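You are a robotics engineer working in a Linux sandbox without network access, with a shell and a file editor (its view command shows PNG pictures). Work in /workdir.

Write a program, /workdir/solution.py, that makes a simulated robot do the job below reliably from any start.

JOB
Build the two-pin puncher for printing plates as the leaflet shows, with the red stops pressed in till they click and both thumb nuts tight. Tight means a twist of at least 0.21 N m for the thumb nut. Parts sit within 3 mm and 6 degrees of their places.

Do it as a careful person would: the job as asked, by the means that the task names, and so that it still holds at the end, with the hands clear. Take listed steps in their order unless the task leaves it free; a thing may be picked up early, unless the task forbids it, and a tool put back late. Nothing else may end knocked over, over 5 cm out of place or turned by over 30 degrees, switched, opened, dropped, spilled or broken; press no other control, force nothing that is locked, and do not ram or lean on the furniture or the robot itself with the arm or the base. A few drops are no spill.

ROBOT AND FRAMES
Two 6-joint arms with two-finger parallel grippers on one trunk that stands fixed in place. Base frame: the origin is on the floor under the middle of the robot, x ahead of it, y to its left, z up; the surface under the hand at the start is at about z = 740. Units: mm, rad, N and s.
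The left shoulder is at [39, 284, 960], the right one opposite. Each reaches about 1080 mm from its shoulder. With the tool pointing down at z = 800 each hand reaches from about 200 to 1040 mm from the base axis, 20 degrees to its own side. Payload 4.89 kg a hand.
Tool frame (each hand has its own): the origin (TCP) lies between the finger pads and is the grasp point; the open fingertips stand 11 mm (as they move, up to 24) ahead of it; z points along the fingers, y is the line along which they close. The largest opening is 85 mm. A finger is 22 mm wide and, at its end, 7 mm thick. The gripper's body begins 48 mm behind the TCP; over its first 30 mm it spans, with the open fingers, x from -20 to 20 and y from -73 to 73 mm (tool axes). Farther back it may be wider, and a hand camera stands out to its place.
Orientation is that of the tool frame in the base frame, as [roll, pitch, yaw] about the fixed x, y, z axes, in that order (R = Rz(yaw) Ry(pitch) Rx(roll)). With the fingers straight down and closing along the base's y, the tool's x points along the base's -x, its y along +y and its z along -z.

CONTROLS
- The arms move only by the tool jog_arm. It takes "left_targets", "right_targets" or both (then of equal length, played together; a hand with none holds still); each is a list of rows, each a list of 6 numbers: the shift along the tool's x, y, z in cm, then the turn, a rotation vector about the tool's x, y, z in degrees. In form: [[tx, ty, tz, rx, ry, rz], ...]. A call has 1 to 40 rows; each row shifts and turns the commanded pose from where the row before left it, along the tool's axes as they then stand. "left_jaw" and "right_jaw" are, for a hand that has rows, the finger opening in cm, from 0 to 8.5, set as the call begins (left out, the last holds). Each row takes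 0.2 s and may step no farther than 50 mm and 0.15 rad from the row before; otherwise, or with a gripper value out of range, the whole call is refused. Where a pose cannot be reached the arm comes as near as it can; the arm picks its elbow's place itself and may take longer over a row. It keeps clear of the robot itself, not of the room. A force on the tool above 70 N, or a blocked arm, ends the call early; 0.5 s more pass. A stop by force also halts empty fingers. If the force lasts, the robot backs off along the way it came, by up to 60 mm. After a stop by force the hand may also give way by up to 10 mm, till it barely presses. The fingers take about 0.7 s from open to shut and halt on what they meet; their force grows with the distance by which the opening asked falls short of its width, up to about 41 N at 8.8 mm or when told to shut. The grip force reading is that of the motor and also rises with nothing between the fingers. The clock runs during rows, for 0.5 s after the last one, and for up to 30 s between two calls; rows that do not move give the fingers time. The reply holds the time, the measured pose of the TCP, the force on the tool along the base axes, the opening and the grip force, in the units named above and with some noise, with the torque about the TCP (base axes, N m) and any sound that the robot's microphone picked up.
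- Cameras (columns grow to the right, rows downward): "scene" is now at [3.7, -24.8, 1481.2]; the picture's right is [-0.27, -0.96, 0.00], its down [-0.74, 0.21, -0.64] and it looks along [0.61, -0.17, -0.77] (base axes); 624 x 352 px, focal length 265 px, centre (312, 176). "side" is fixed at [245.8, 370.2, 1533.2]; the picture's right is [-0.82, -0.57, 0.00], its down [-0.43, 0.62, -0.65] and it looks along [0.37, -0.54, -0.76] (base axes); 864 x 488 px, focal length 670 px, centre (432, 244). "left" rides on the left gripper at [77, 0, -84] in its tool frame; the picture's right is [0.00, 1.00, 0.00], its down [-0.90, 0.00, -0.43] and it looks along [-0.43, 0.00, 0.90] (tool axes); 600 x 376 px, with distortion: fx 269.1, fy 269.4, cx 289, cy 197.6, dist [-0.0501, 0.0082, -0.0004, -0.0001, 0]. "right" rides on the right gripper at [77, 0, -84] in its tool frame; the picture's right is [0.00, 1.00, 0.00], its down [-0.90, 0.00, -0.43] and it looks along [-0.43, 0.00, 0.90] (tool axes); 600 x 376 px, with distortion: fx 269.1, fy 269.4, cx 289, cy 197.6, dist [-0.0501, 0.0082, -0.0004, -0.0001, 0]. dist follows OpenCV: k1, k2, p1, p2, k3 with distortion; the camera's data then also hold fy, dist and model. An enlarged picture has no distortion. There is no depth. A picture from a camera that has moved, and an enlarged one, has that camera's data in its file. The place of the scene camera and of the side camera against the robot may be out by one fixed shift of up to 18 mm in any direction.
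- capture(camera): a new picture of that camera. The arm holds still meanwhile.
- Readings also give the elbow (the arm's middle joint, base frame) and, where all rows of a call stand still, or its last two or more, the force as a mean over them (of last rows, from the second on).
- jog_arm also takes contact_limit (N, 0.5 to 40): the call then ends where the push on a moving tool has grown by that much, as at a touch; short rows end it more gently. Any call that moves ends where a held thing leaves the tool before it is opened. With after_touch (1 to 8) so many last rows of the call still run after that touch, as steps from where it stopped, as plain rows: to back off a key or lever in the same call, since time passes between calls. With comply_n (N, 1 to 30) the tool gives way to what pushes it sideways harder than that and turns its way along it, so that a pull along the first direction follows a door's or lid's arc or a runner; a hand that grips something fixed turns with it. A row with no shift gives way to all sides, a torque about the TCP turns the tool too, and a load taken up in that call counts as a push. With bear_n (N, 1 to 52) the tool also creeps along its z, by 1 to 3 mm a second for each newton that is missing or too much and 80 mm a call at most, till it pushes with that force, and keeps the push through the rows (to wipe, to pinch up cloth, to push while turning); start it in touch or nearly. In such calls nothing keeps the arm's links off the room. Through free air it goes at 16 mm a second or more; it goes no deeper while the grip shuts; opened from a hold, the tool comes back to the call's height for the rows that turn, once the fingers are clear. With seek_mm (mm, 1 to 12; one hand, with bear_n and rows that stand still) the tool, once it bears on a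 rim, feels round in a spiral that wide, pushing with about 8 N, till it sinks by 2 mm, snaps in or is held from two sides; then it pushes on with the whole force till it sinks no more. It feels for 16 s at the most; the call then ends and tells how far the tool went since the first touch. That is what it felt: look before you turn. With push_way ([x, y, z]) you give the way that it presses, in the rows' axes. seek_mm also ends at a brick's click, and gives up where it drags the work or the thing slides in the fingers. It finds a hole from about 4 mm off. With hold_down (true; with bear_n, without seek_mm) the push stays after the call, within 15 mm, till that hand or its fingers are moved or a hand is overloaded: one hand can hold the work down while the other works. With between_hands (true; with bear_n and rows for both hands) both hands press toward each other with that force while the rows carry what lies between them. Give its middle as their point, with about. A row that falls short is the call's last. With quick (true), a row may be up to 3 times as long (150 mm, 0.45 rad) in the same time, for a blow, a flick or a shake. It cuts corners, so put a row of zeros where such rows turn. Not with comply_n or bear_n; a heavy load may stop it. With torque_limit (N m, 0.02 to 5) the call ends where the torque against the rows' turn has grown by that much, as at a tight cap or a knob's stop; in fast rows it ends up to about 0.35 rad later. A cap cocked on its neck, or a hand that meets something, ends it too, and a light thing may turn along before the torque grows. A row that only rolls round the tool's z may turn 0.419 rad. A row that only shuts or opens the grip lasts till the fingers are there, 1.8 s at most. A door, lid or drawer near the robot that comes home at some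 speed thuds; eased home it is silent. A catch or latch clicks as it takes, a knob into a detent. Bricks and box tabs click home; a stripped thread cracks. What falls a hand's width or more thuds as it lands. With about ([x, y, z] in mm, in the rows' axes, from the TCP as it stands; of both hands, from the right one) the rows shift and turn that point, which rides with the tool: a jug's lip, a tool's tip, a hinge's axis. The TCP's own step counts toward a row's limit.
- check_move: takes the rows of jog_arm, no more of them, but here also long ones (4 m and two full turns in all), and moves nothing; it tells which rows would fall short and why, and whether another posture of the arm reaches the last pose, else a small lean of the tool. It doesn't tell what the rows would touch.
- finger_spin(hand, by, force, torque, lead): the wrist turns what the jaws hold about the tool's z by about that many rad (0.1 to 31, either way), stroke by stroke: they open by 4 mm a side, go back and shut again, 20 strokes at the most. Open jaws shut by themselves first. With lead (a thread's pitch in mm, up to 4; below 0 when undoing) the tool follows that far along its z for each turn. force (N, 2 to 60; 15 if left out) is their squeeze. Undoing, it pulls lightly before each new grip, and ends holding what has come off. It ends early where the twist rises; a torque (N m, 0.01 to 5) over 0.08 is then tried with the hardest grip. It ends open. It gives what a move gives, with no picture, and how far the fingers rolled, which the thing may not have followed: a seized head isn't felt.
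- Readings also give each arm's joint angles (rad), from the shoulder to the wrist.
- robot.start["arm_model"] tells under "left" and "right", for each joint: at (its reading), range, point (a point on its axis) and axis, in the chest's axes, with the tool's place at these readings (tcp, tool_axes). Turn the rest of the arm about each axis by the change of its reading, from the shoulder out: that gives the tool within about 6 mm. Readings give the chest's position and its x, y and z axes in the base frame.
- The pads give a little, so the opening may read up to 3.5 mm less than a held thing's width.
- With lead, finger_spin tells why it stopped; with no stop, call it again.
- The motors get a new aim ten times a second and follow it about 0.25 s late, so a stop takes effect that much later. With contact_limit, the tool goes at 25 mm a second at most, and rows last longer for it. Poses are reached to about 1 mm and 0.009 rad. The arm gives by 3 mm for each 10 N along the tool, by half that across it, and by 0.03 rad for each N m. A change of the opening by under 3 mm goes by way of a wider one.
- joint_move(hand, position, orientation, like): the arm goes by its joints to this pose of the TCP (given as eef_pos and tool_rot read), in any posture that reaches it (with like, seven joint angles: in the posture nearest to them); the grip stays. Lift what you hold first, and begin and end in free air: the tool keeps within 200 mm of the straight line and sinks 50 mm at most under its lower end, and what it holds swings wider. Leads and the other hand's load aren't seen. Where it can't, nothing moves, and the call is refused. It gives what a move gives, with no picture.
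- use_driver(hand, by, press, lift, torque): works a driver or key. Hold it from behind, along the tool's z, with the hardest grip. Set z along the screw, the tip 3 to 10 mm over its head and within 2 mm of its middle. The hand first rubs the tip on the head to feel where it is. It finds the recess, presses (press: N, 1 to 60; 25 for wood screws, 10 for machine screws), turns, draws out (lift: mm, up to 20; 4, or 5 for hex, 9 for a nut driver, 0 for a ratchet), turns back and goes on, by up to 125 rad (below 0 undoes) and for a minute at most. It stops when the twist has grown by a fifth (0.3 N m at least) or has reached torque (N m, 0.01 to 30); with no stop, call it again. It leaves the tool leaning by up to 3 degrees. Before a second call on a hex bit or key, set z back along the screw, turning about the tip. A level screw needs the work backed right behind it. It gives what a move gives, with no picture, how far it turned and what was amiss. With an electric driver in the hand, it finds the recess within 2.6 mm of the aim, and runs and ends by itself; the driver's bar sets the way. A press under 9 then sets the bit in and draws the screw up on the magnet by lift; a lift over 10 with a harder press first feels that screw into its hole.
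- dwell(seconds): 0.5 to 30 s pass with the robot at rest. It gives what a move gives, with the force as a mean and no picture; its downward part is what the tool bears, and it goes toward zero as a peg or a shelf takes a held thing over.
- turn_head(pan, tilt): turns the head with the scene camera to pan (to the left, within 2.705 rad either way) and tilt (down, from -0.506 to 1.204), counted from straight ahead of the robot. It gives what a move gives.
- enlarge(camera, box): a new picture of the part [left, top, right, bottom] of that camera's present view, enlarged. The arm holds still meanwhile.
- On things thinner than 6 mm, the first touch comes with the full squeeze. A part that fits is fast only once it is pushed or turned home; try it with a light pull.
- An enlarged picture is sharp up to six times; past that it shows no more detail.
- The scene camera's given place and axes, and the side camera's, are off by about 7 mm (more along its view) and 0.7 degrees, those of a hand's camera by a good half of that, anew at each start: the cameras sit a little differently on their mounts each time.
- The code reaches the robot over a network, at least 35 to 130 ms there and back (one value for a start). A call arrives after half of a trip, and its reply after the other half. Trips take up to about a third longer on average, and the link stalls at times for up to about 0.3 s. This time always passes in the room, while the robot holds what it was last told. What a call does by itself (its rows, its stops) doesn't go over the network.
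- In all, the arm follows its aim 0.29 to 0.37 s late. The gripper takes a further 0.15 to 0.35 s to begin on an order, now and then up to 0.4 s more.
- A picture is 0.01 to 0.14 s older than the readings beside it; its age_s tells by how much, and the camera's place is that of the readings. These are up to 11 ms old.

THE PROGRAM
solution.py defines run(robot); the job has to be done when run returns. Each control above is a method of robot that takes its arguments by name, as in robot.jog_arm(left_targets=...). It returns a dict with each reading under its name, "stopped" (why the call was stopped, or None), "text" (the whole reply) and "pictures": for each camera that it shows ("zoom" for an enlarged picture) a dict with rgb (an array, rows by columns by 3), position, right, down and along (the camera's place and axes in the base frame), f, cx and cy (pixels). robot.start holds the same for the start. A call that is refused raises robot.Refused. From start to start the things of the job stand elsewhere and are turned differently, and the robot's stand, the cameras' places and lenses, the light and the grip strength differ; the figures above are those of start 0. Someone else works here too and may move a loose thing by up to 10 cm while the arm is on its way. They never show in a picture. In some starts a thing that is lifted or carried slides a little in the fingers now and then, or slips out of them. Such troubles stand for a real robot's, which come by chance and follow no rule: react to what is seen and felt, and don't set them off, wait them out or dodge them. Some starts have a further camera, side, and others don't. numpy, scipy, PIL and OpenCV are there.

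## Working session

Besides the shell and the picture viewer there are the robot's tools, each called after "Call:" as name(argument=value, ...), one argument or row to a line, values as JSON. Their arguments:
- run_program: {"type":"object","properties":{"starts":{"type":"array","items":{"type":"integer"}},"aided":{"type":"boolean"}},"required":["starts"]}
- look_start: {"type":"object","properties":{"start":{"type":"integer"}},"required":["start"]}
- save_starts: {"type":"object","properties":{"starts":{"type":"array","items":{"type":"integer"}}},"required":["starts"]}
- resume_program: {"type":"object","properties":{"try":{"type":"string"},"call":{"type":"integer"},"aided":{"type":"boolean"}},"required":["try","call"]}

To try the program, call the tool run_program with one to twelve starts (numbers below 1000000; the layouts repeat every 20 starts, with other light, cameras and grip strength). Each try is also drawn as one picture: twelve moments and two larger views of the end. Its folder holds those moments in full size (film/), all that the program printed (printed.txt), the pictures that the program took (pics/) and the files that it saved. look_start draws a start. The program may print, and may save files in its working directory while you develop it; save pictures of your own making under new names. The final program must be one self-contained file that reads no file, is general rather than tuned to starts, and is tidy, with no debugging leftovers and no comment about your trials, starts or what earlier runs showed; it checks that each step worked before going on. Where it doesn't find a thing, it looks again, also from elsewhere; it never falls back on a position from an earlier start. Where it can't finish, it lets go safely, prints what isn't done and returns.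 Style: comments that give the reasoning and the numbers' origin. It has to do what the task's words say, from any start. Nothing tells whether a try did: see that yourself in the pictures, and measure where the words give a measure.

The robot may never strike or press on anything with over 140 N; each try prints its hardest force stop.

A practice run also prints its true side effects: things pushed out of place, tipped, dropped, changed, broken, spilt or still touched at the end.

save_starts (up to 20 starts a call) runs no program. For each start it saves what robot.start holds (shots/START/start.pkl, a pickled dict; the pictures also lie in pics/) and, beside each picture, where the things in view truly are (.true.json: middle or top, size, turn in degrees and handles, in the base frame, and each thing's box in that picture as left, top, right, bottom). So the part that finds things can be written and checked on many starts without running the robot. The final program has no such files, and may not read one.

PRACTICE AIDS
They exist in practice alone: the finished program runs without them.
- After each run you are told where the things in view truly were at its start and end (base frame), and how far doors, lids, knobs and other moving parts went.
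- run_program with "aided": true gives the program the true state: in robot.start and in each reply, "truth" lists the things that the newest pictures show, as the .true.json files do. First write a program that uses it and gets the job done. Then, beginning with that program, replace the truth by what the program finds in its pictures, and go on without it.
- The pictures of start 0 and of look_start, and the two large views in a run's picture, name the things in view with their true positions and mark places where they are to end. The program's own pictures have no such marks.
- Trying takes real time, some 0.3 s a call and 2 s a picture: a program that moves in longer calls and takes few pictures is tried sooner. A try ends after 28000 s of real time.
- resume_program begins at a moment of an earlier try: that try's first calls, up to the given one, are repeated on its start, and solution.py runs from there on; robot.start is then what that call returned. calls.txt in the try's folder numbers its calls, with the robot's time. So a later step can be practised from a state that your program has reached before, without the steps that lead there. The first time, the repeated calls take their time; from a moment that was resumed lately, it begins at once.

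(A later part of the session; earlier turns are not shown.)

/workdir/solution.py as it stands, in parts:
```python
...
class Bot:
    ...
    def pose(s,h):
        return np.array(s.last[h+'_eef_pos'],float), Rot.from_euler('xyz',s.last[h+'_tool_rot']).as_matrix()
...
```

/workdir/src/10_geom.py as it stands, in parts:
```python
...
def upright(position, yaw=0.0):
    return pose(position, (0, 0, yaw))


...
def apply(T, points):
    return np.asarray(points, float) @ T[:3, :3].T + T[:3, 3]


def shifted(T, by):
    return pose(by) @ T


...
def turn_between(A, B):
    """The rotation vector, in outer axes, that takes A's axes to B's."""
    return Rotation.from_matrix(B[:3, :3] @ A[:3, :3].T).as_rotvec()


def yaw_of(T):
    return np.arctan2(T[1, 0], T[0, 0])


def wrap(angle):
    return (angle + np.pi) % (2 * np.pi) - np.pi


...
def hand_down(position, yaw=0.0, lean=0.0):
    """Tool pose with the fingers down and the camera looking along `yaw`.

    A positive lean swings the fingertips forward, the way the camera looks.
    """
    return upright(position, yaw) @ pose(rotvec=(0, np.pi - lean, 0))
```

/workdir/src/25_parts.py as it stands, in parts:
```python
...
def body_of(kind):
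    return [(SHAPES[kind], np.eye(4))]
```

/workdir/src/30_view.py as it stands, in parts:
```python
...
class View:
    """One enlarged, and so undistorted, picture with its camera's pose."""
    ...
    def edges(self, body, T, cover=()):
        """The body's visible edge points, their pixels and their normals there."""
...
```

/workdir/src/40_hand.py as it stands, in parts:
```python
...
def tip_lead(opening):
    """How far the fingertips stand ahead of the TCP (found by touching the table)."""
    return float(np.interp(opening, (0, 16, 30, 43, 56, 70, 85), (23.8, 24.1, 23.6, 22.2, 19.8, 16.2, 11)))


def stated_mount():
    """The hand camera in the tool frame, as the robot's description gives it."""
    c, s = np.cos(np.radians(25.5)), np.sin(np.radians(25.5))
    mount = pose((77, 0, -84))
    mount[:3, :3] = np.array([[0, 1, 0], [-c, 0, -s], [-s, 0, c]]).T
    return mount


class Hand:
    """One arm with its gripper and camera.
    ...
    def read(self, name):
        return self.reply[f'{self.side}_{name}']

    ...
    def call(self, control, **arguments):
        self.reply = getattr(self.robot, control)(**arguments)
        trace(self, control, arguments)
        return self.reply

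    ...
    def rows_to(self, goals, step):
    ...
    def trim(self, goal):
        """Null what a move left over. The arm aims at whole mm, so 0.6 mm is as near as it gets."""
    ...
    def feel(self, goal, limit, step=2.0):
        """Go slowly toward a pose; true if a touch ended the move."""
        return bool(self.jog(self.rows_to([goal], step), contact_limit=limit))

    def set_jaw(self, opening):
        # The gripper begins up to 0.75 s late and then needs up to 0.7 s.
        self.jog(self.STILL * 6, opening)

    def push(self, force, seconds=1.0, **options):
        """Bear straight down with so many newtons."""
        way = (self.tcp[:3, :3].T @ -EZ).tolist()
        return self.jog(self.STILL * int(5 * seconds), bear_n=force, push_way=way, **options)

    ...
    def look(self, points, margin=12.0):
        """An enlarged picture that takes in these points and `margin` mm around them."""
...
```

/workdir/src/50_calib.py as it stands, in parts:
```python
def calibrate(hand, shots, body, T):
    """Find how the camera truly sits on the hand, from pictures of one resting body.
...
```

```bash
cd /workdir; cat > build.sh <<'EOF'
#!/bin/sh
# ./build.sh [extra file]: the library plus an experiment, or the whole program
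cd /workdir
if [ -n "$1" ]; then cat src/[1-5]*.py "$@" > solution.py; else cat src/*.py > solution.py; fi
python3 -m py_compile solution.py
EOF
chmod +x build.sh; cat > dev/m1.py <<'EOF'

NAMES={'punch base':'base','punch die':'die','back stop':'stop','spacer':'spacer','guide plate':'plate','thumb nut':'nut','die spring':'spring','punch pin':'pin','press bar':'bar'}
GRIP={'die':(20,10.5),'stop':(14,9.5),'spacer':(21,3),'plate':(56,2.5),'nut':(28,4),'spring':(17.6,7),'pin':(16,32),'bar':(40,22)}
def run(robot):
    H={s:Hand(robot,s) for s in('left','right')}
    parts={}
    for t in robot.start['truth']:
        if t['name'] in NAMES: parts.setdefault(NAMES[t['name']],[]).append(upright((*t['centre'][:2],t['foot_top_z'][0]),np.radians(t['yaw'])))
    B=parts['base'][0]
    def sync():
        r=max((h.reply for h in H.values()),key=lambda r:r['t'])
        for h in H.values(): h.reply=r
    def park(h): h.go(shifted(h.tcp,(0,0,max(0,950-h.tcp[2,3]))),hand_down((350,620*h.outward,1050))); sync()
    cur=[None]
    def use(s):
        sync()
        if cur[0]==s: return H[s]
        park(H['left' if s=='right' else 'right']); cur[0]=s; h=H[s]
        if not h.calibrated:
            nonlocal B
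            shots=[]; mid=apply(B,[0,0,20])
            for yaw,lean,dist,off in [(0,-0.3,300,(0,0)),(-1.5,0,280,(0,60)),(0.4,0.25,300,(0,-70)),(1.5,0,270,(30,50)),(1.3,-0.3,330,(0,-60))]:
                T=hand_down((0,0,0),yaw,lean); C=T@h.mount
                T[:3,3]=mid-apply(C,[off[1],-off[0],dist])
                h.go(T); shots.append((h.look(apply(B,[[x,y,20] for x in(-125,125) for y in(-50,50)])),h.tcp))
            B,e=calibrate(h,shots,body_of('base'),B); h.calibrated=True
            D=inv(stated_mount())@h.mount
            print('CAL',s,B[:3,3],yaw_of(B),np.array(e),D[:3,3],1000*Rotation.from_matrix(D[:3,:3]).as_rotvec(),h.lens)
        return h
    built=[(SHAPES['base'],np.eye(4))]
    def pick(h,kind,T,yaw):
        w,tip=GRIP[kind]; S=SHAPES[kind]
        h.go(shifted(h.tcp,(0,0,max(0,900-h.tcp[2,3]))),hand_down(T[:3,3]+[0,0,S.height+115],yaw),jaw=min(w+14,85))
        v=h.look(apply(T,[0,0,S.height/2]),S.radius+15)
        T1,sc=fit([v],body_of(kind),T,ON_TABLE if kind in('plate','bar') else SLIDE_FLAT,5); print('FIT',kind,T1[:3,3],sc); T=T1
        G=hand_down(T[:3,3]+[0,0,tip+tip_lead(w)],yaw)
        h.go(shifted(G,(0,0,S.height-tip+8))); h.trim(shifted(G,(0,0,S.height-tip+8)))
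        h.feel(G,5,4); h.trim(G)
        h.set_jaw(0); L=inv(h.tcp)@T
        h.look(apply(T,[0,0,S.height/2]),S.radius+15)
        h.go(shifted(h.tcp,(0,0,15)),step=5); h.go(shifted(h.tcp,(0,0,880-h.tcp[2,3])))
        return L
    def place(h,kind,L,seat,yaw,rise):
        nonlocal B
        w,tip=GRIP[kind]; S=SHAPES[kind]
        def goal():
            G=B@seat
            if kind not in('plate','bar'): G=upright(G[:3,3],yaw+yaw_of(hand_down((0,0,0))@L))
            return G@inv(L)
        h.go(shifted(goal(),(0,0,95)))
        T=h.tcp@L
        v=h.look(apply(T,[0,0,S.height/2]),S.radius+15)
        T1,sc=fit([v],body_of(kind),T,np.array([np.r_[h.tcp[:3,0],0,0,0],np.r_[h.tcp[:3,1],0,0,0],np.r_[h.tcp[:3,2],0,0,0],np.r_[0,0,0,h.tcp[:3,1]]]),3)
        print('INHAND',kind,(inv(h.tcp)@T1)[:3,3]-L[:3,3],np.degrees(turn_between(L,inv(h.tcp)@T1)),sc)
        v=h.look(apply(B,[[x,y,20] for x in(-125,125) for y in(-50,50)]))
        B1,sc=fit([v],built,B,ON_TABLE,4,lambda v:[(S,T)]); print('BASE',B1[:3,3],yaw_of(B1),sc); B=B1
        G=goal(); h.go(shifted(G,(0,0,rise+3))); h.trim(shifted(G,(0,0,rise+3)))
        h.feel(shifted(G,(0,0,-4)),8); print('DEPTH',kind,h.tcp[:3,3]-G[:3,3])
        if h.tcp[2,3]-G[2,3]>2 and kind not in('stop','nut'): h.push(10,seek_mm=3); print('DEPTH',kind,h.tcp[:3,3]-G[:3,3])
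        if kind=='stop':
            for f in (15,25,40): h.push(f,2); print('DEPTH',kind,h.tcp[:3,3]-G[:3,3])
        if kind=='nut':
            for i in range(3):
                h.call('finger_spin',hand=h.side,by=31,force=30,torque=0.3,lead=1.25); print('DEPTH',kind,h.tcp[:3,3]-G[:3,3]); print(h.reply['text'].split('head pan')[1])
                if i==1: break
        h.set_jaw(w+10); h.go(shifted(h.tcp,(0,0,110)))
        T=B@seat; v=h.look(apply(T,[0,0,S.height/2]),S.radius+15)
        T1,sc=fit([v],body_of(kind),T,SLIDE,3,lambda v:[(s,B@l) for s,l in built[1:]]); print('PLACED',kind,(inv(T)@T1)[:3,3],sc)
        built.append((S,seat))
    by=yaw_of(B)
    plan=[('die',i,pose((k*50,-12,12)),8) for i,k in enumerate((1,-1))]+[('stop',i,pose((k*22,14,12.5)),7.5) for i,k in enumerate((1,-1))]+[('spacer',i,pose((k*95,17,20)),41) for i,k in enumerate((1,-1))]
    plan+=[('plate',0,pose((0,1,35)),26)]+[('nut',i,pose((k*95,17,48)),13) for i,k in enumerate((1,-1))]+[('spring',i,pose((k*50,-12,44)),4) for i,k in enumerate((1,-1))]+[('pin',i,pose((k*50,-12,37.4)),30.3) for i,k in enumerate((1,-1))]+[('bar',0,pose((0,-12,80.4)),9)]
    for kind,i,seat,rise in plan:
        T=parts[kind][i]; print('=====',kind,i)
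        h=use('left' if kind in('die','stop','spacer','pin') else 'right')
        yaw=0
        if kind=='plate': yaw=wrap(yaw_of(T)+np.pi); yaw=wrap(yaw_of(T))
        if kind=='bar': yaw=wrap(2*(yaw_of(T)+np.pi/2))/2; T=upright(T[:3,3],yaw-np.pi/2)
        L=pick(h,kind,T,yaw)
        place(h,kind,L,seat,0,rise)
    park(h)
EOF
./build.sh dev/m1.py
```

```text
(no output)
```

Call:
run_program(
  starts=[3],
  aided=true,
)

```text
start 3: the program crashed; ended at 124 s after 73 calls; force stops 0; side effects: none; picture: runs/008_start3/film.png
truly, at the start (base frame, mm): punch base middle [620.0, -40.0, 770.0], turned -90.0 degrees; guide plate middle [789.0, -10.0, 746.0], turned 92.0 degrees; punch die middle [669.0, 226.0, 750.0], turned 173.0 degrees; spacer middle [600.0, 203.0, 747.0], turned 41.0 degrees; die spring middle [506.0, -56.0, 752.0], turned 179.0 degrees; punch pin middle [415.0, 177.0, 766.0], turned 162.0 degrees; punch die middle [645.0, 121.0, 750.0], turned -12.0 degrees; spacer middle [682.0, 267.0, 747.0], turned 151.0 degrees; die spring middle [532.0, -182.0, 752.0], turned 96.0 degrees; punch pin middle [701.0, 6.0, 766.0], turned 136.0 degrees; press bar middle [806.0, -315.0, 760.0], turned 81.0 degrees; back stop middle [770.0, 259.0, 780.0], turned 96.0 degrees; thumb nut middle [724.0, -249.0, 747.0], turned -157.0 degrees; back stop middle [774.0, 219.0, 780.0], turned 96.0 degrees; thumb nut middle [608.0, -224.0, 747.0], turned 144.0 degrees; red roller middle [680.0, 360.0, 767.0], turned 0.0 degrees
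truly, at the end (base frame, mm): punch base middle [620.0, -40.0, 770.0], turned -90.0 degrees; guide plate middle [789.0, -10.0, 746.0], turned 92.0 degrees; punch die middle [608.0, -90.0, 760.0], turned 176.0 degrees; spacer middle [600.0, 203.0, 747.0], turned 41.0 degrees; die spring middle [506.0, -56.0, 752.0], turned 179.0 degrees; punch pin middle [415.0, 177.0, 766.0], turned 162.0 degrees; punch die middle [608.0, 10.0, 760.0], turned -12.0 degrees; spacer middle [682.0, 267.0, 747.0], turned 151.0 degrees; die spring middle [532.0, -182.0, 752.0], turned 96.0 degrees; punch pin middle [701.0, 6.0, 766.0], turned 136.0 degrees; press bar middle [806.0, -315.0, 760.0], turned 81.0 degrees; back stop middle [634.0, -62.0, 763.0], turned 96.0 degrees; thumb nut middle [724.0, -249.0, 747.0], turned -157.0 degrees; back stop middle [774.0, 219.0, 780.0], turned 96.0 degrees; thumb nut middle [608.0, -224.0, 747.0], turned 144.0 degrees; brown box left lid wing middle [362.0, -645.0, 741.0], turned to 0.0 degrees (shut 90.0, open 0.0)
truly, parts that move: brown box left lid wing turns from 90 (shut) to 0 (open) degrees: 0 at the start, 0 to 0 on the way, 0 at the end
72768259693
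  #64 t104.4 l jog_arm [('left_targets', 6)] -> [636.1 -61.4 794.9] w13.6 g43.9 F[0.7, 0.3, 0.0] M[0.0, 0.01, 0.0]  
  #65 t105.8 l jog_arm [('left_targets', 4)] -> [634.1 -62.5 796.2] w13.6 g43.7 F[-0.1, -0.3, 0.5] M[0.02, -0.03, 0.0]  
  #66 t107.3 l jog_arm [('left_targets', 4)] -> [632.9 -61.4 797.3] w13.6 g44.3 F[0.6, 0.0, -0.2] M[-0.01, -0.02, -0.02]  
  #67 t108.7 l jog_arm [('left_targets', 4)] -> [634.  -61.7 796.3] w13.6 g44.4 F[0.3, 0.3, -0.3] M[-0.01, -0.01, -0.02]  
  #68 t111.1 l jog_arm [('left_targets', 9), ('contact_limit', 8)] -> [634.1 -62.  785.7] w13.6 g43.8 F[0.5, -1.0, 0.3] M[0.02, 0.0, 0.0] {'heard': 'snap', 'stopped in row 9 (left hand)': "the force on the tool changed by as much as was asked; the commanded pose now lies on the row's line, as far along as the tool got"} ['heard: snap', "stopped in row 9 (left hand): the force on the tool changed by as much as was asked; the commanded pose now lies on the row's line, as far along as th"]
DEPTH stop [-0.1  -0.65 -0.17]
  #69 t113.7 l jog_arm [('left_targets', 10), ('bear_n', 15)] -> [634.1 -62.  785.6] w13.6 g43.8 F[-3.7, 3.4, 14.6] M[0.09, 0.11, 0.02]  
DEPTH stop [-0.1  -0.65 -0.27]
  #70 t116.3 l jog_arm [('left_targets', 10), ('bear_n', 25)] -> [634.  -62.  785.6] w13.6 g43.5 F[-7.0, 3.7, 25.0] M[0.16, 0.15, 0.02]  
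DEPTH stop [-0.2  -0.65 -0.27]
  #71 t119.0 l jog_arm [('left_targets', 10), ('bear_n', 40)] -> [634.2 -62.  784.1] w13.6 g44.1 F[-9.9, 7.2, 39.1] M[0.23, 0.24, -0.01]  
DEPTH stop [ 0.   -0.65 -1.77]
  #72 t122.1 l jog_arm [('left_targets', 6), ('left_jaw', 2.4)] -> [634.7 -62.  784.2] w24.5 g0.1 F[-0.1, -0.2, 0.8] M[0.0, 0.02, -0.02] {'heard': 'pop'} ['heard: pop']
  #73 t123.9 l jog_arm [('left_targets', 6)] -> [635.  -62.1 873.9] w24.5 g0.1 F[0.0, -0.1, -0.7] M[-0.01, 0.01, -0.01]  
Traceback (most recent call last):
  File "solution.py", line 637, in run
    place(h,kind,L,seat,0,rise)
    ~~~~~^^^^^^^^^^^^^^^^^^^^^^
  File "solution.py", line 623, in place
    h.set_jaw(w+10); h.go(shifted(h.tcp,(0,0,110)))
                     ~~~~^^^^^^^^^^^^^^^^^^^^^^^^^^
  File "solution.py", line 474, in go
    raise Trouble(f'the {self.side} hand stopped {miss:.0f} mm short ({stopped})')
<run_path>.Trouble: the left hand stopped 20 mm short (None)
```

```bash
cd /workdir; grep -v "^  #" runs/008_start3/printed.txt | cut -c1-260
```

```text
===== die 0
CAL left [619.91 -39.99 739.87] -1.570613105999694 [0.17 0.25 0.11 0.27 0.25] [ 0.56  1.99 -2.29] [ 0.81 -6.2   3.4 ] 1.0015236793847
FIT die [668.87 226.54 740.  ] 0.9774774774774775
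INHAND die [-0.32  0.44  1.07] [ 0.   -0.07 -0.  ] 0.918918918918919
BASE [620.   -39.94 739.87] -1.5709009552526318 0.8755924170616114
DEPTH die [ 0.07 -0.72 -1.17]
PLACED die [ 0.33  0.09 -3.05] 0.9594594594594594
===== die 1
FIT die [644.69 120.97 740.  ] 0.954954954954955
INHAND die [-1.54  0.37  1.19] [0.   0.01 0.  ] 0.9234234234234234
BASE [620.12 -39.73 739.87] -1.570535535975061 0.8304213771839671
DEPTH die [ 0.29 -0.49  7.13]
DEPTH die [-1.31 -0.49 -2.07]
PLACED die [ 0.35 -0.02 -3.33] 0.9684684684684685
===== stop 0
FIT stop [770.04 259.13 770.  ] 0.926829268292683
INHAND stop [-0.45  0.49  0.33] [-0.    0.18 -0.  ] 0.7923076923076923
BASE [620.25 -39.72 739.87] -1.5710237691087021 0.8827772768259693
DEPTH stop [-0.1  -0.65 -0.17]
DEPTH stop [-0.1  -0.65 -0.27]
DEPTH stop [-0.2  -0.65 -0.27]
DEPTH stop [ 0.   -0.65 -1.77]
Traceback (most recent call last):
  File "solution.py", line 637, in run
    place(h,kind,L,seat,0,rise)
    ~~~~~^^^^^^^^^^^^^^^^^^^^^^
  File "solution.py", line 623, in place
    h.set_jaw(w+10); h.go(shifted(h.tcp,(0,0,110)))
                     ~~~~^^^^^^^^^^^^^^^^^^^^^^^^^^
  File "solution.py", line 474, in go
    raise Trouble(f'the {self.side} hand stopped {miss:.0f} mm short ({stopped})')
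<run_path>.Trouble: the left hand stopped 20 mm short (None)
```

```bash
cd /workdir; sed -n 14,52p runs/008_start3/printed.txt | cut -c1-330; cd runs/008_start3/pics; ls | grep png | tr '\n' ' '
```

```text
  #12 t26.5 l jog_arm [('left_targets', 15), ('left_jaw', 3.4)] -> [670.4 226.1 876.8] w33.5 g0.0 F[0.3, -0.1, 0.5] M[0.0, 0.0, 0.02]  
  #13 pic
FIT die [668.87 226.54 740.  ] 0.9774774774774775
  #14 t28.5 l jog_arm [('left_targets', 6)] -> [667.5 227.9 794.2] w33.5 g0.0 F[0.3, 0.1, -1.0] M[-0.02, 0.01, 0.01]  
  #15 t29.9 l jog_arm [('left_targets', 4)] -> [668.3 226.9 792.2] w33.5 g0.2 F[0.2, 0.3, -0.1] M[0.0, -0.03, 0.03]  
  #16 t31.8 l jog_arm [('left_targets', 6), ('contact_limit', 5)] -> [669.5 226.  775.4] w33.5 g0.0 F[-0.7, 0.4, 0.2] M[-0.02, 0.01, -0.01]  
  #17 t33.2 l jog_arm [('left_targets', 4)] -> [668.5 225.7 774.5] w33.5 g0.1 F[-1.1, 0.3, 0.5] M[-0.05, -0.02, 0.02]  
  #18 t34.6 l jog_arm [('left_targets', 4)] -> [668.3 226.8 773.4] w33.5 g0.1 F[-0.7, 0.5, 0.3] M[-0.02, 0.01, -0.03]  
  #19 t36.9 l jog_arm [('left_targets', 6), ('left_jaw', 0.0)] -> [668.3 226.8 773.5] w19.6 g43.6 F[0.7, 0.7, 0.1] M[-0.05, 0.0, 0.02]  
  #20 pic
  #21 t38.8 l jog_arm [('left_targets', 6)] -> [668.3 226.8 788.4] w19.6 g43.5 F[0.1, 0.7, -0.6] M[0.0, -0.03, 0.01]  
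  #22 t40.6 l jog_arm [('left_targets', 6)] -> [669.7 227.8 881. ] w19.6 g43.3 F[0.4, 0.1, -0.8] M[-0.02, -0.02, 0.03]  
  #23 t43.7 l jog_arm [('left_targets', 12)] -> [605.7 -92.2 879.3] w19.6 g44.1 F[0.5, 0.0, 1.3] M[0.04, 0.0, -0.02]  
  #24 pic
INHAND die [-0.32  0.44  1.07] [ 0.   -0.07 -0.  ] 0.918918918918919
  #25 pic
BASE [620.   -39.94 739.87] -1.5709009552526318 0.8755924170616114
  #26 t45.9 l jog_arm [('left_targets', 6)] -> [607.9 -87.7 796.8] w19.6 g43.6 F[-1.2, 0.2, -0.2] M[0.03, 0.02, 0.0]  
  #27 t47.3 l jog_arm [('left_targets', 4)] -> [608. -90. 797.] w19.6 g44.0 F[0.4, -1.0, 0.4] M[0.02, 0.0, 0.01]  
  #28 t49.7 l jog_arm [('left_targets', 9), ('contact_limit', 8)] -> [607.5 -90.4 784.2] w19.6 g43.8 F[-0.4, -0.6, 1.0] M[-0.06, 0.0, 0.0] {'stopped in row 9 (left hand)': "the force on the tool changed by as much as was asked; the commanded pose now lies on the row's line, as far along as the tool got"} ["stopped in row 9 (left
DEPTH die [ 0.07 -0.72 -1.17]
  #29 t51.9 l jog_arm [('left_targets', 6), ('left_jaw', 3.0)] -> [607.5 -90.4 784.2] w30.3 g0.1 F[0.6, -0.6, -0.5] M[-0.01, 0.02, 0.0]  
  #30 t53.8 l jog_arm [('left_targets', 6)] -> [607.8 -88.7 894.2] w30.3 g0.1 F[1.0, -0.5, 0.0] M[0.01, -0.04, -0.01]  
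  #31 pic
PLACED die [ 0.33  0.09 -3.05] 0.9594594594594594
===== die 1
  #32 t56.8 l jog_arm [('left_targets', 11), ('left_jaw', 3.4)] -> [644.3 121.1 875.3] w34.7 g0.1 F[0.0, 1.0, 0.6] M[-0.02, 0.02, 0.02]  
  #33 pic
FIT die [644.69 120.97 740.  ] 0.954954954954955
  #34 t58.8 l jog_arm [('left_targets', 6)] -> [644.9 121.2 793.4] w34.7 g0.0 F[-0.1, -0.8, -0.1] M[0.01, 0.0, -0.03]  
  #35 t60.6 l jog_arm [('left_targets', 6), ('contact_limit', 5)] -> [644.3 119.2 774.5] w34.7 g0.1 F[-0.8, -1.3, -0.2] M[-0.01, 0.0, -0.03]  
  #36 t62.2 l jog_arm [('left_targets', 4)] -> [644.2 121.1 774.6] w34.7 g0.0 F[-0.5, 1.2, 1.2] M[-0.04, 0.06, -0.01]  
  #37 t64.6 l jog_arm [('left_targets', 6), ('left_jaw', 0.0)] -> [644.2 121.3 774.6] w19.7 g43.6 F[-0.4, 0.2, -0.3] M[0.04, 0.02, 0.01]  
  #38 pic
  #39 t66.6 l jog_arm [('left_targets', 6)] -> [645.6 120.2 789.3] w19.7 g43.9 F[0.0, -0.4, -1.0] M[0.02, 0.02, 0.0]  
  #40 t68.4 l jog_arm [('left_targets', 6)] -> [645.7 121.4 882.2] w19.7 g43.7 F[0.0, -0.2, -1.3] M[-0.01, -0.02, -0.01]  
  #41 t70.2 l jog_arm [('left_targets', 6)] -> [608.3   9.3 879.6] w19.7 g43.8 F[-0.5, -0.6, -0.3] M[-0.01, 0.01, -0.03]  
  #42 pic
INHAND die [-1.54  0.37  1.19] [0.   0.01 0.  ] 0.9234234234234234
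000_left.png 000_right.png 000_scene.png 000_side.png 004_zoom.png 006_zoom.png 009_zoom.png 011_zoom.png 014_zoom.png 017_zoom.png 026_zoom.png 031_zoom.png 032_zoom.png 039_zoom.png 042_zoom.png 048_zoom.png 053_zoom.png 054_zoom.png 063_zoom.png 066_zoom.png 073_zoom.png 078_zoom.png 079_zoom.png 
```

```bash
cd /workdir; cat > dev/lib.py <<'EOF'
import glob,sys,os
for f in sorted(glob.glob('/workdir/src/[1-5]*.py')): exec(open(f).read())
def load(run):
    d=glob.glob(f'/workdir/runs/{run}*')[0]; P=sorted(glob.glob(d+'/pics/*_zoom.png'),key=lambda f:int(os.path.basename(f).split('_')[0])); K=sorted(glob.glob(d+'/v*.pkl'),key=lambda f:int(os.path.basename(f)[1:-4])); out={}
    for p,k in zip(P[-len(K):],K):
        m=pickle.load(open(k,'rb')); m['png']=p; out[int(os.path.basename(k)[1:-4])]=m
    return out
def view(m):
    pic=dict(m['pic'],rgb=cv2.imread(m['png'])[...,::-1].copy()); return View(pic,m['tcp']@m['mount'],m['lens'])
def draw(v,*bodies,g=0.7):
    im=(255*(v.rgb[:376,:600,::-1]/255.)**g).astype(np.uint8).copy()
    for (b,T),col in zip(bodies,itertools.cycle([(0,0,255),(255,0,255),(255,255,0)])):
        for u in v.edges(b,T)[1]: im[min(im.shape[0]-1,int(round(u[1]))),min(im.shape[1]-1,int(round(u[0])))]=col
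    out=np.zeros((376,600,3),np.uint8); out[:im.shape[0],:im.shape[1]]=im
    return out
def sheet(ims,cols=2,name='/workdir/pics/a.png',scale=1):
    ims=list(ims)
    while len(ims)%cols: ims.append(np.zeros_like(ims[0]))
    im=np.vstack([np.hstack(ims[i:i+cols]) for i in range(0,len(ims),cols)])
    cv2.imwrite(name,cv2.resize(im,None,fx=scale,fy=scale,interpolation=cv2.INTER_AREA))
EOF
cat > dev/t1.py <<'EOF'
exec(open('/workdir/dev/lib.py').read())
M=load('008'); print(list(M)); ims=[]
for n,kind,tip,w in [(20,'die',10.5,20),(24,'die',10.5,20),(38,'die',10.5,20),(42,'die',10.5,20),(58,'stop',9.5,14),(62,'stop',9.5,14)]:
    m=M[n]; v=view(m); H=m['tcp']; T=H@pose((0,0,tip+tip_lead(w)),(0,np.pi,0))
    T1,sc=fit([v],body_of(kind),T,np.array([np.r_[H[:3,0],0,0,0],np.r_[H[:3,1],0,0,0],np.r_[H[:3,2],0,0,0],np.r_[0,0,0,H[:3,1]]]),3)
    print(n,(inv(H)@T1)[:3,3],T1[:3,3],sc); ims.append(draw(v,(body_of(kind),T1)))
sheet(ims,2,scale=.8)
EOF
python3 dev/t1.py;  sed -n 53,82p runs/008_start3/printed.txt | cut -c1-150
```

```text
[3, 5, 7, 9, 11, 13, 20, 24, 25, 31, 33, 38, 42, 43, 50, 52, 58, 62, 63]
20 [-0.68  0.19 34.34] [668.98 226.98 739.16] 0.8783783783783784
24 [-0.87  0.19 34.55] [606.57 -91.96 844.75] 0.9144144144144144
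38 [-2.02  0.09 35.67] [646.22 121.15 738.93] 0.9144144144144144
42 [-2.08  0.14 35.83] [610.38   9.2  843.77] 0.9324324324324325
58 [-0.65  0.14 34.2 ] [770.65 259.58 769.3 ] 0.823076923076923
62 [-0.43  0.16 34.06] [634.29 -61.31 845.94] 0.8153846153846154
  #43 pic
BASE [620.12 -39.73 739.87] -1.570535535975061 0.8304213771839671
  #44 t72.5 l jog_arm [('left_targets', 6)] -> [605.7  11.4 797.3] w19.7 g43.1 F[-0.8, -0.2, -0.5] M[-0.01, 0.01, -0.02]  
  #45 t73.9 l jog_arm [('left_targets', 4)] -> [607.8  10.5 796.9] w19.7 g43.7 F[0.1, -0.1, 0.0] M[0.0, 0.0, 0.01]  
  #46 t75.6 l jog_arm [('left_targets', 9), ('contact_limit', 8)] -> [607.9  10.1 793.6] w19.7 g44.5 F[-0.1, 0.2, 0.1] M[-0.01, -0.01, -0.01] {'stoppe
DEPTH die [ 0.29 -0.49  7.13]
  #47 t78.6 l jog_arm [('left_targets', 5), ('bear_n', 10), ('seek_mm', 3)] -> [606.3  10.1 784.4] w19.7 g43.5 F[1.0, 0.5, -0.3] M[-0.01, 0.03, -0.05]
DEPTH die [-1.31 -0.49 -2.07]
  #48 t81.2 l jog_arm [('left_targets', 6), ('left_jaw', 3.0)] -> [606.4  10.  784.4] w29.8 g0.1 F[-0.6, -0.3, 0.3] M[-0.02, -0.01, 0.0]  
  #49 t83.1 l jog_arm [('left_targets', 6)] -> [607.3  10.9 894.5] w29.8 g0.1 F[-0.8, -0.2, 0.2] M[0.0, -0.03, -0.03]  
  #50 pic
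PLACED die [ 0.35 -0.02 -3.33] 0.9684684684684685
===== stop 0
  #51 t86.5 l jog_arm [('left_targets', 13), ('left_jaw', 2.8)] -> [767.6 257.1 905.6] w27.6 g0.0 F[-0.1, 0.0, 0.0] M[-0.02, 0.0, -0.01]  
  #52 pic
FIT stop [770.04 259.13 770.  ] 0.926829268292683
  #53 t88.5 l jog_arm [('left_targets', 6)] -> [770.9 259.9 821.6] w27.6 g0.1 F[-0.6, 0.2, -0.1] M[0.0, -0.02, 0.03]  
  #54 t89.9 l jog_arm [('left_targets', 4)] -> [769.9 258.9 823.5] w27.6 g0.0 F[0.6, 0.2, 0.2] M[0.02, 0.02, 0.01]  
  #55 t91.8 l jog_arm [('left_targets', 6), ('contact_limit', 5)] -> [771.2 258.5 803.6] w27.6 g0.1 F[-0.3, 0.3, -0.6] M[0.0, -0.01, -0.01]  
  #56 t93.2 l jog_arm [('left_targets', 4)] -> [770.  259.5 803.5] w27.6 g0.1 F[-1.0, 0.2, 0.2] M[0.02, 0.03, 0.02]  
  #57 t95.6 l jog_arm [('left_targets', 6), ('left_jaw', 0.0)] -> [770.  259.5 803.5] w13.6 g43.5 F[0.1, 0.6, -0.3] M[0.02, 0.01, 0.0]  
  #58 pic
  #59 t97.5 l jog_arm [('left_targets', 6)] -> [769.8 260.7 817.7] w13.6 g44.0 F[0.2, -0.2, -0.4] M[-0.01, 0.01, 0.0]  
  #60 t99.2 l jog_arm [('left_targets', 5)] -> [769.6 260.6 879.6] w13.6 g43.7 F[0.7, -0.2, -0.7] M[-0.01, -0.01, -0.02]  
  #61 t102.2 l jog_arm [('left_targets', 12)] -> [633.8 -61.6 880. ] w13.6 g43.8 F[0.5, 0.9, 0.7] M[-0.01, 0.02, 0.0]  
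  #62 pic
INHAND stop [-0.45  0.49  0.33] [-0.    0.18 -0.  ] 0.7923076923076923
  #63 pic
BASE [620.25 -39.72 739.87] -1.5710237691087021 0.8827772768259693
  #64 t104.4 l jog_arm [('left_targets', 6)] -> [636.1 -61.4 794.9] w13.6 g43.9 F[0.7, 0.3, 0.0] M[0.0, 0.01, 0.0]  
```

View /workdir/pics/a.png

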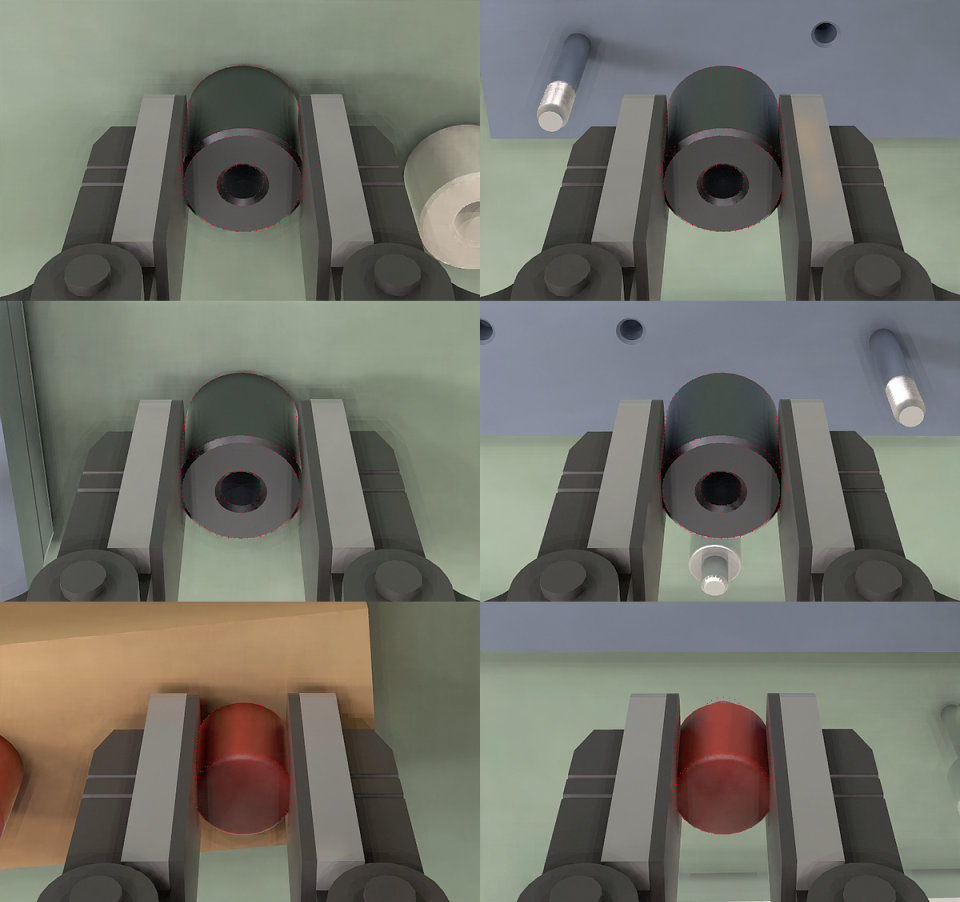

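```bash
cd /workdir; tail -22 runs/008_start3/calls.txt | tr '\n' ';'; cat > dev/m2.py <<'EOF'

def run(robot):
    print(robot.start['text'])
    st=dict(robot.start); 
    s0=pickle.load(open('/workdir/shots/3/start.pkl','rb'))
    for k in('pictures','arm_model'): robot.start[k]=s0[k]
    h=Hand(robot,'left')
    h.set_jaw(24); h.call('dwell',seconds=1)
    h.set_jaw(0)
    z=h.tcp
    h.feel(shifted(z,(0,0,5)),3,0.5)
    h.feel(shifted(z,(0,0,5)),6,0.5)
    h.feel(shifted(z,(0,0,5)),10,0.5)
    h.feel(shifted(z,(0,0,5)),20,0.5)
    h.go(shifted(z,(0,0,10)))
    h.feel(shifted(z,(0,0,-2)),3,0.5)
    h.push(5,2); h.push(10,2); h.push(15,2); 
    h.call('dwell',seconds=1)
    h.set_jaw(24); h.call('dwell',seconds=1)
    h.jog(h.rows_to([shifted(h.tcp,(0,0,30))],40)+h.STILL*2)
    h.jog(h.STILL*2)
EOF
./build.sh dev/m2.py
```

```text
52 86.5 s enlarge;53 88.5 s jog_arm;54 89.9 s jog_arm;55 91.8 s jog_arm;56 93.2 s jog_arm;57 95.6 s jog_arm;58 95.7 s enlarge;59 97.5 s jog_arm;60 99.2 s jog_arm;61 102.2 s jog_arm;62 102.3 s enlarge;63 102.4 s enlarge;64 104.4 s jog_arm;65 105.8 s jog_arm;66 107.3 s jog_arm;67 108.7 s jog_arm;68 111.1 s jog_arm;69 113.7 s jog_arm;70 116.3 s jog_arm;71 119.0 s jog_arm;72 122.1 s jog_arm;73 123.9 s jog_arm;
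```

Call:
resume_program(
  try="008_start3",
  call=68,
)

```text
start 3: the program ran to its end; ended at 160 s after 17 calls; force stops 0; side effects: none; picture: runs/009_start3/film.png
truly, at the start (base frame, mm): punch base middle [620.0, -40.0, 770.0], turned -90.0 degrees; guide plate middle [789.0, -10.0, 746.0], turned 92.0 degrees; punch die middle [669.0, 226.0, 750.0], turned 173.0 degrees; spacer middle [600.0, 203.0, 747.0], turned 41.0 degrees; die spring middle [506.0, -56.0, 752.0], turned 179.0 degrees; punch pin middle [415.0, 177.0, 766.0], turned 162.0 degrees; punch die middle [645.0, 121.0, 750.0], turned -12.0 degrees; spacer middle [682.0, 267.0, 747.0], turned 151.0 degrees; die spring middle [532.0, -182.0, 752.0], turned 96.0 degrees; punch pin middle [701.0, 6.0, 766.0], turned 136.0 degrees; press bar middle [806.0, -315.0, 760.0], turned 81.0 degrees; back stop middle [770.0, 259.0, 780.0], turned 96.0 degrees; thumb nut middle [724.0, -249.0, 747.0], turned -157.0 degrees; back stop middle [774.0, 219.0, 780.0], turned 96.0 degrees; thumb nut middle [608.0, -224.0, 747.0], turned 144.0 degrees; red roller middle [680.0, 360.0, 767.0], turned 0.0 degrees
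truly, at the end (base frame, mm): punch base middle [620.0, -40.0, 770.0], turned -90.0 degrees; guide plate middle [789.0, -10.0, 746.0], turned 92.0 degrees; punch die middle [608.0, -90.0, 760.0], turned 176.0 degrees; spacer middle [600.0, 203.0, 747.0], turned 41.0 degrees; die spring middle [506.0, -56.0, 752.0], turned 179.0 degrees; punch pin middle [415.0, 177.0, 766.0], turned 162.0 degrees; punch die middle [608.0, 10.0, 760.0], turned -11.0 degrees; spacer middle [682.0, 267.0, 747.0], turned 151.0 degrees; die spring middle [532.0, -182.0, 752.0], turned 96.0 degrees; punch pin middle [701.0, 6.0, 766.0], turned 136.0 degrees; press bar middle [806.0, -315.0, 760.0], turned 81.0 degrees; back stop middle [770.0, 268.0, 780.0], turned 95.0 degrees; thumb nut middle [724.0, -249.0, 747.0], turned -157.0 degrees; back stop middle [774.0, 227.0, 780.0], turned 96.0 degrees; thumb nut middle [608.0, -224.0, 747.0], turned 144.0 degrees; pin block middle [776.0, 207.0, 759.0], turned -84.0 degrees
truly, parts that move: brown box left lid wing turns from 90 (shut) to 0 (open) degrees: 0 at the start, 0 to 0 on the way, 0 at the end
w', 2.4)] -> [637.3 -55.6 784.3] w24.1 g0.0 F[0.9, 0.0, 0.4] M[-0.02, 0.0, 0.02]  
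  #2 t128.5 l dwell [('seconds', 1)] -> [637.3 -55.6 784.3] w24.1 g0.0 F[0.2, -0.5, 0.4] M[0.0, 0.01, 0.01]  
  #3 t130.9 l jog_arm [('left_targets', 6), ('left_jaw', 0.0)] -> [637.3 -55.6 784.3] w0.0 g35.6 F[0.0, -1.0, 0.5] M[0.0, -0.02, 0.0]  
  #4 t133.8 l jog_arm [('left_targets', 11), ('contact_limit', 3)] -> [638.4 -55.6 788.7] w0.0 g35.3 F[-0.1, -0.4, 0.1] M[-0.02, 0.01, 0.04]  
  #5 t135.2 l jog_arm [('left_targets', 4), ('contact_limit', 6)] -> [636.1 -55.7 788.8] w0.0 g35.6 F[-0.6, 0.2, -0.1] M[0.0, -0.02, 0.02]  
  #6 t136.7 l jog_arm [('left_targets', 4), ('contact_limit', 10)] -> [638.1 -55.9 789.7] w0.0 g35.8 F[-0.2, 0.1, -0.8] M[-0.02, 0.02, 0.02]  
  #7 t137.9 l jog_arm [('left_targets', 3), ('contact_limit', 20)] -> [637.4 -55.7 789.8] w0.0 g35.3 F[0.1, -0.3, -0.2] M[-0.01, -0.01, 0.02]  
  #8 t139.3 l jog_arm [('left_targets', 4)] -> [637.2 -54.7 794. ] w0.0 g35.5 F[0.4, -0.7, -0.8] M[0.05, -0.01, -0.01]  
  #9 t144.3 l jog_arm [('left_targets', 25), ('contact_limit', 3)] -> [637.  -54.9 784. ] w0.0 g35.6 F[1.0, 0.4, 0.8] M[0.0, -0.01, -0.02] {'stopped in row 22 (left hand)': "the force on the tool changed by as much as was asked; the commanded pose now lies on the row's line, as far along as the tool got"} ["stopped in row 22 (left hand): the force on the tool changed by as much as was asked; the commanded pose now lies on the row's line, as far along as t"]
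  #10 t147.0 l jog_arm [('left_targets', 10), ('bear_n', 5)] -> [637.  -54.9 783.9] w0.0 g35.4 F[-1.6, 0.8, 3.9] M[0.08, 0.05, 0.01]  
  #11 t149.6 l jog_arm [('left_targets', 10), ('bear_n', 10)] -> [637.1 -54.9 783.8] w0.0 g33.8 F[-2.3, 1.5, 8.0] M[0.06, 0.15, -0.02]  
  #12 t152.2 l jog_arm [('left_targets', 10), ('bear_n', 15)] -> [637.1 -54.9 783.8] w0.0 g33.5 F[-4.4, 3.2, 16.8] M[0.09, 0.3, -0.03]  
  #13 t153.8 l dwell [('seconds', 1)] -> [637.1 -54.9 783.8] w0.0 g34.0 F[-4.8, 2.2, 16.6] M[0.09, 0.28, -0.04]  
  #14 t156.4 l jog_arm [('left_targets', 6), ('left_jaw', 2.4)] -> [637.1 -54.9 784.1] w23.8 g0.1 F[-0.4, 0.2, -0.4] M[0.04, 0.03, -0.04]  
  #15 t158.0 l dwell [('seconds', 1)] -> [637.1 -54.9 784.1] w23.8 g0.1 F[0.0, -0.8, 1.2] M[0.01, -0.01, 0.01]  
  #16 t159.4 l jog_arm [('left_targets', 4)] -> [637.  -54.9 807.1] w23.8 g0.0 F[-0.2, -0.1, 0.2] M[0.02, -0.01, -0.02]  
  #17 t160.5 l jog_arm [('left_targets', 2)] -> [637.  -54.8 807.1] w23.8 g0.1 F[0.3, 0.8, 0.2] M[0.03, -0.01, 0.01]
```

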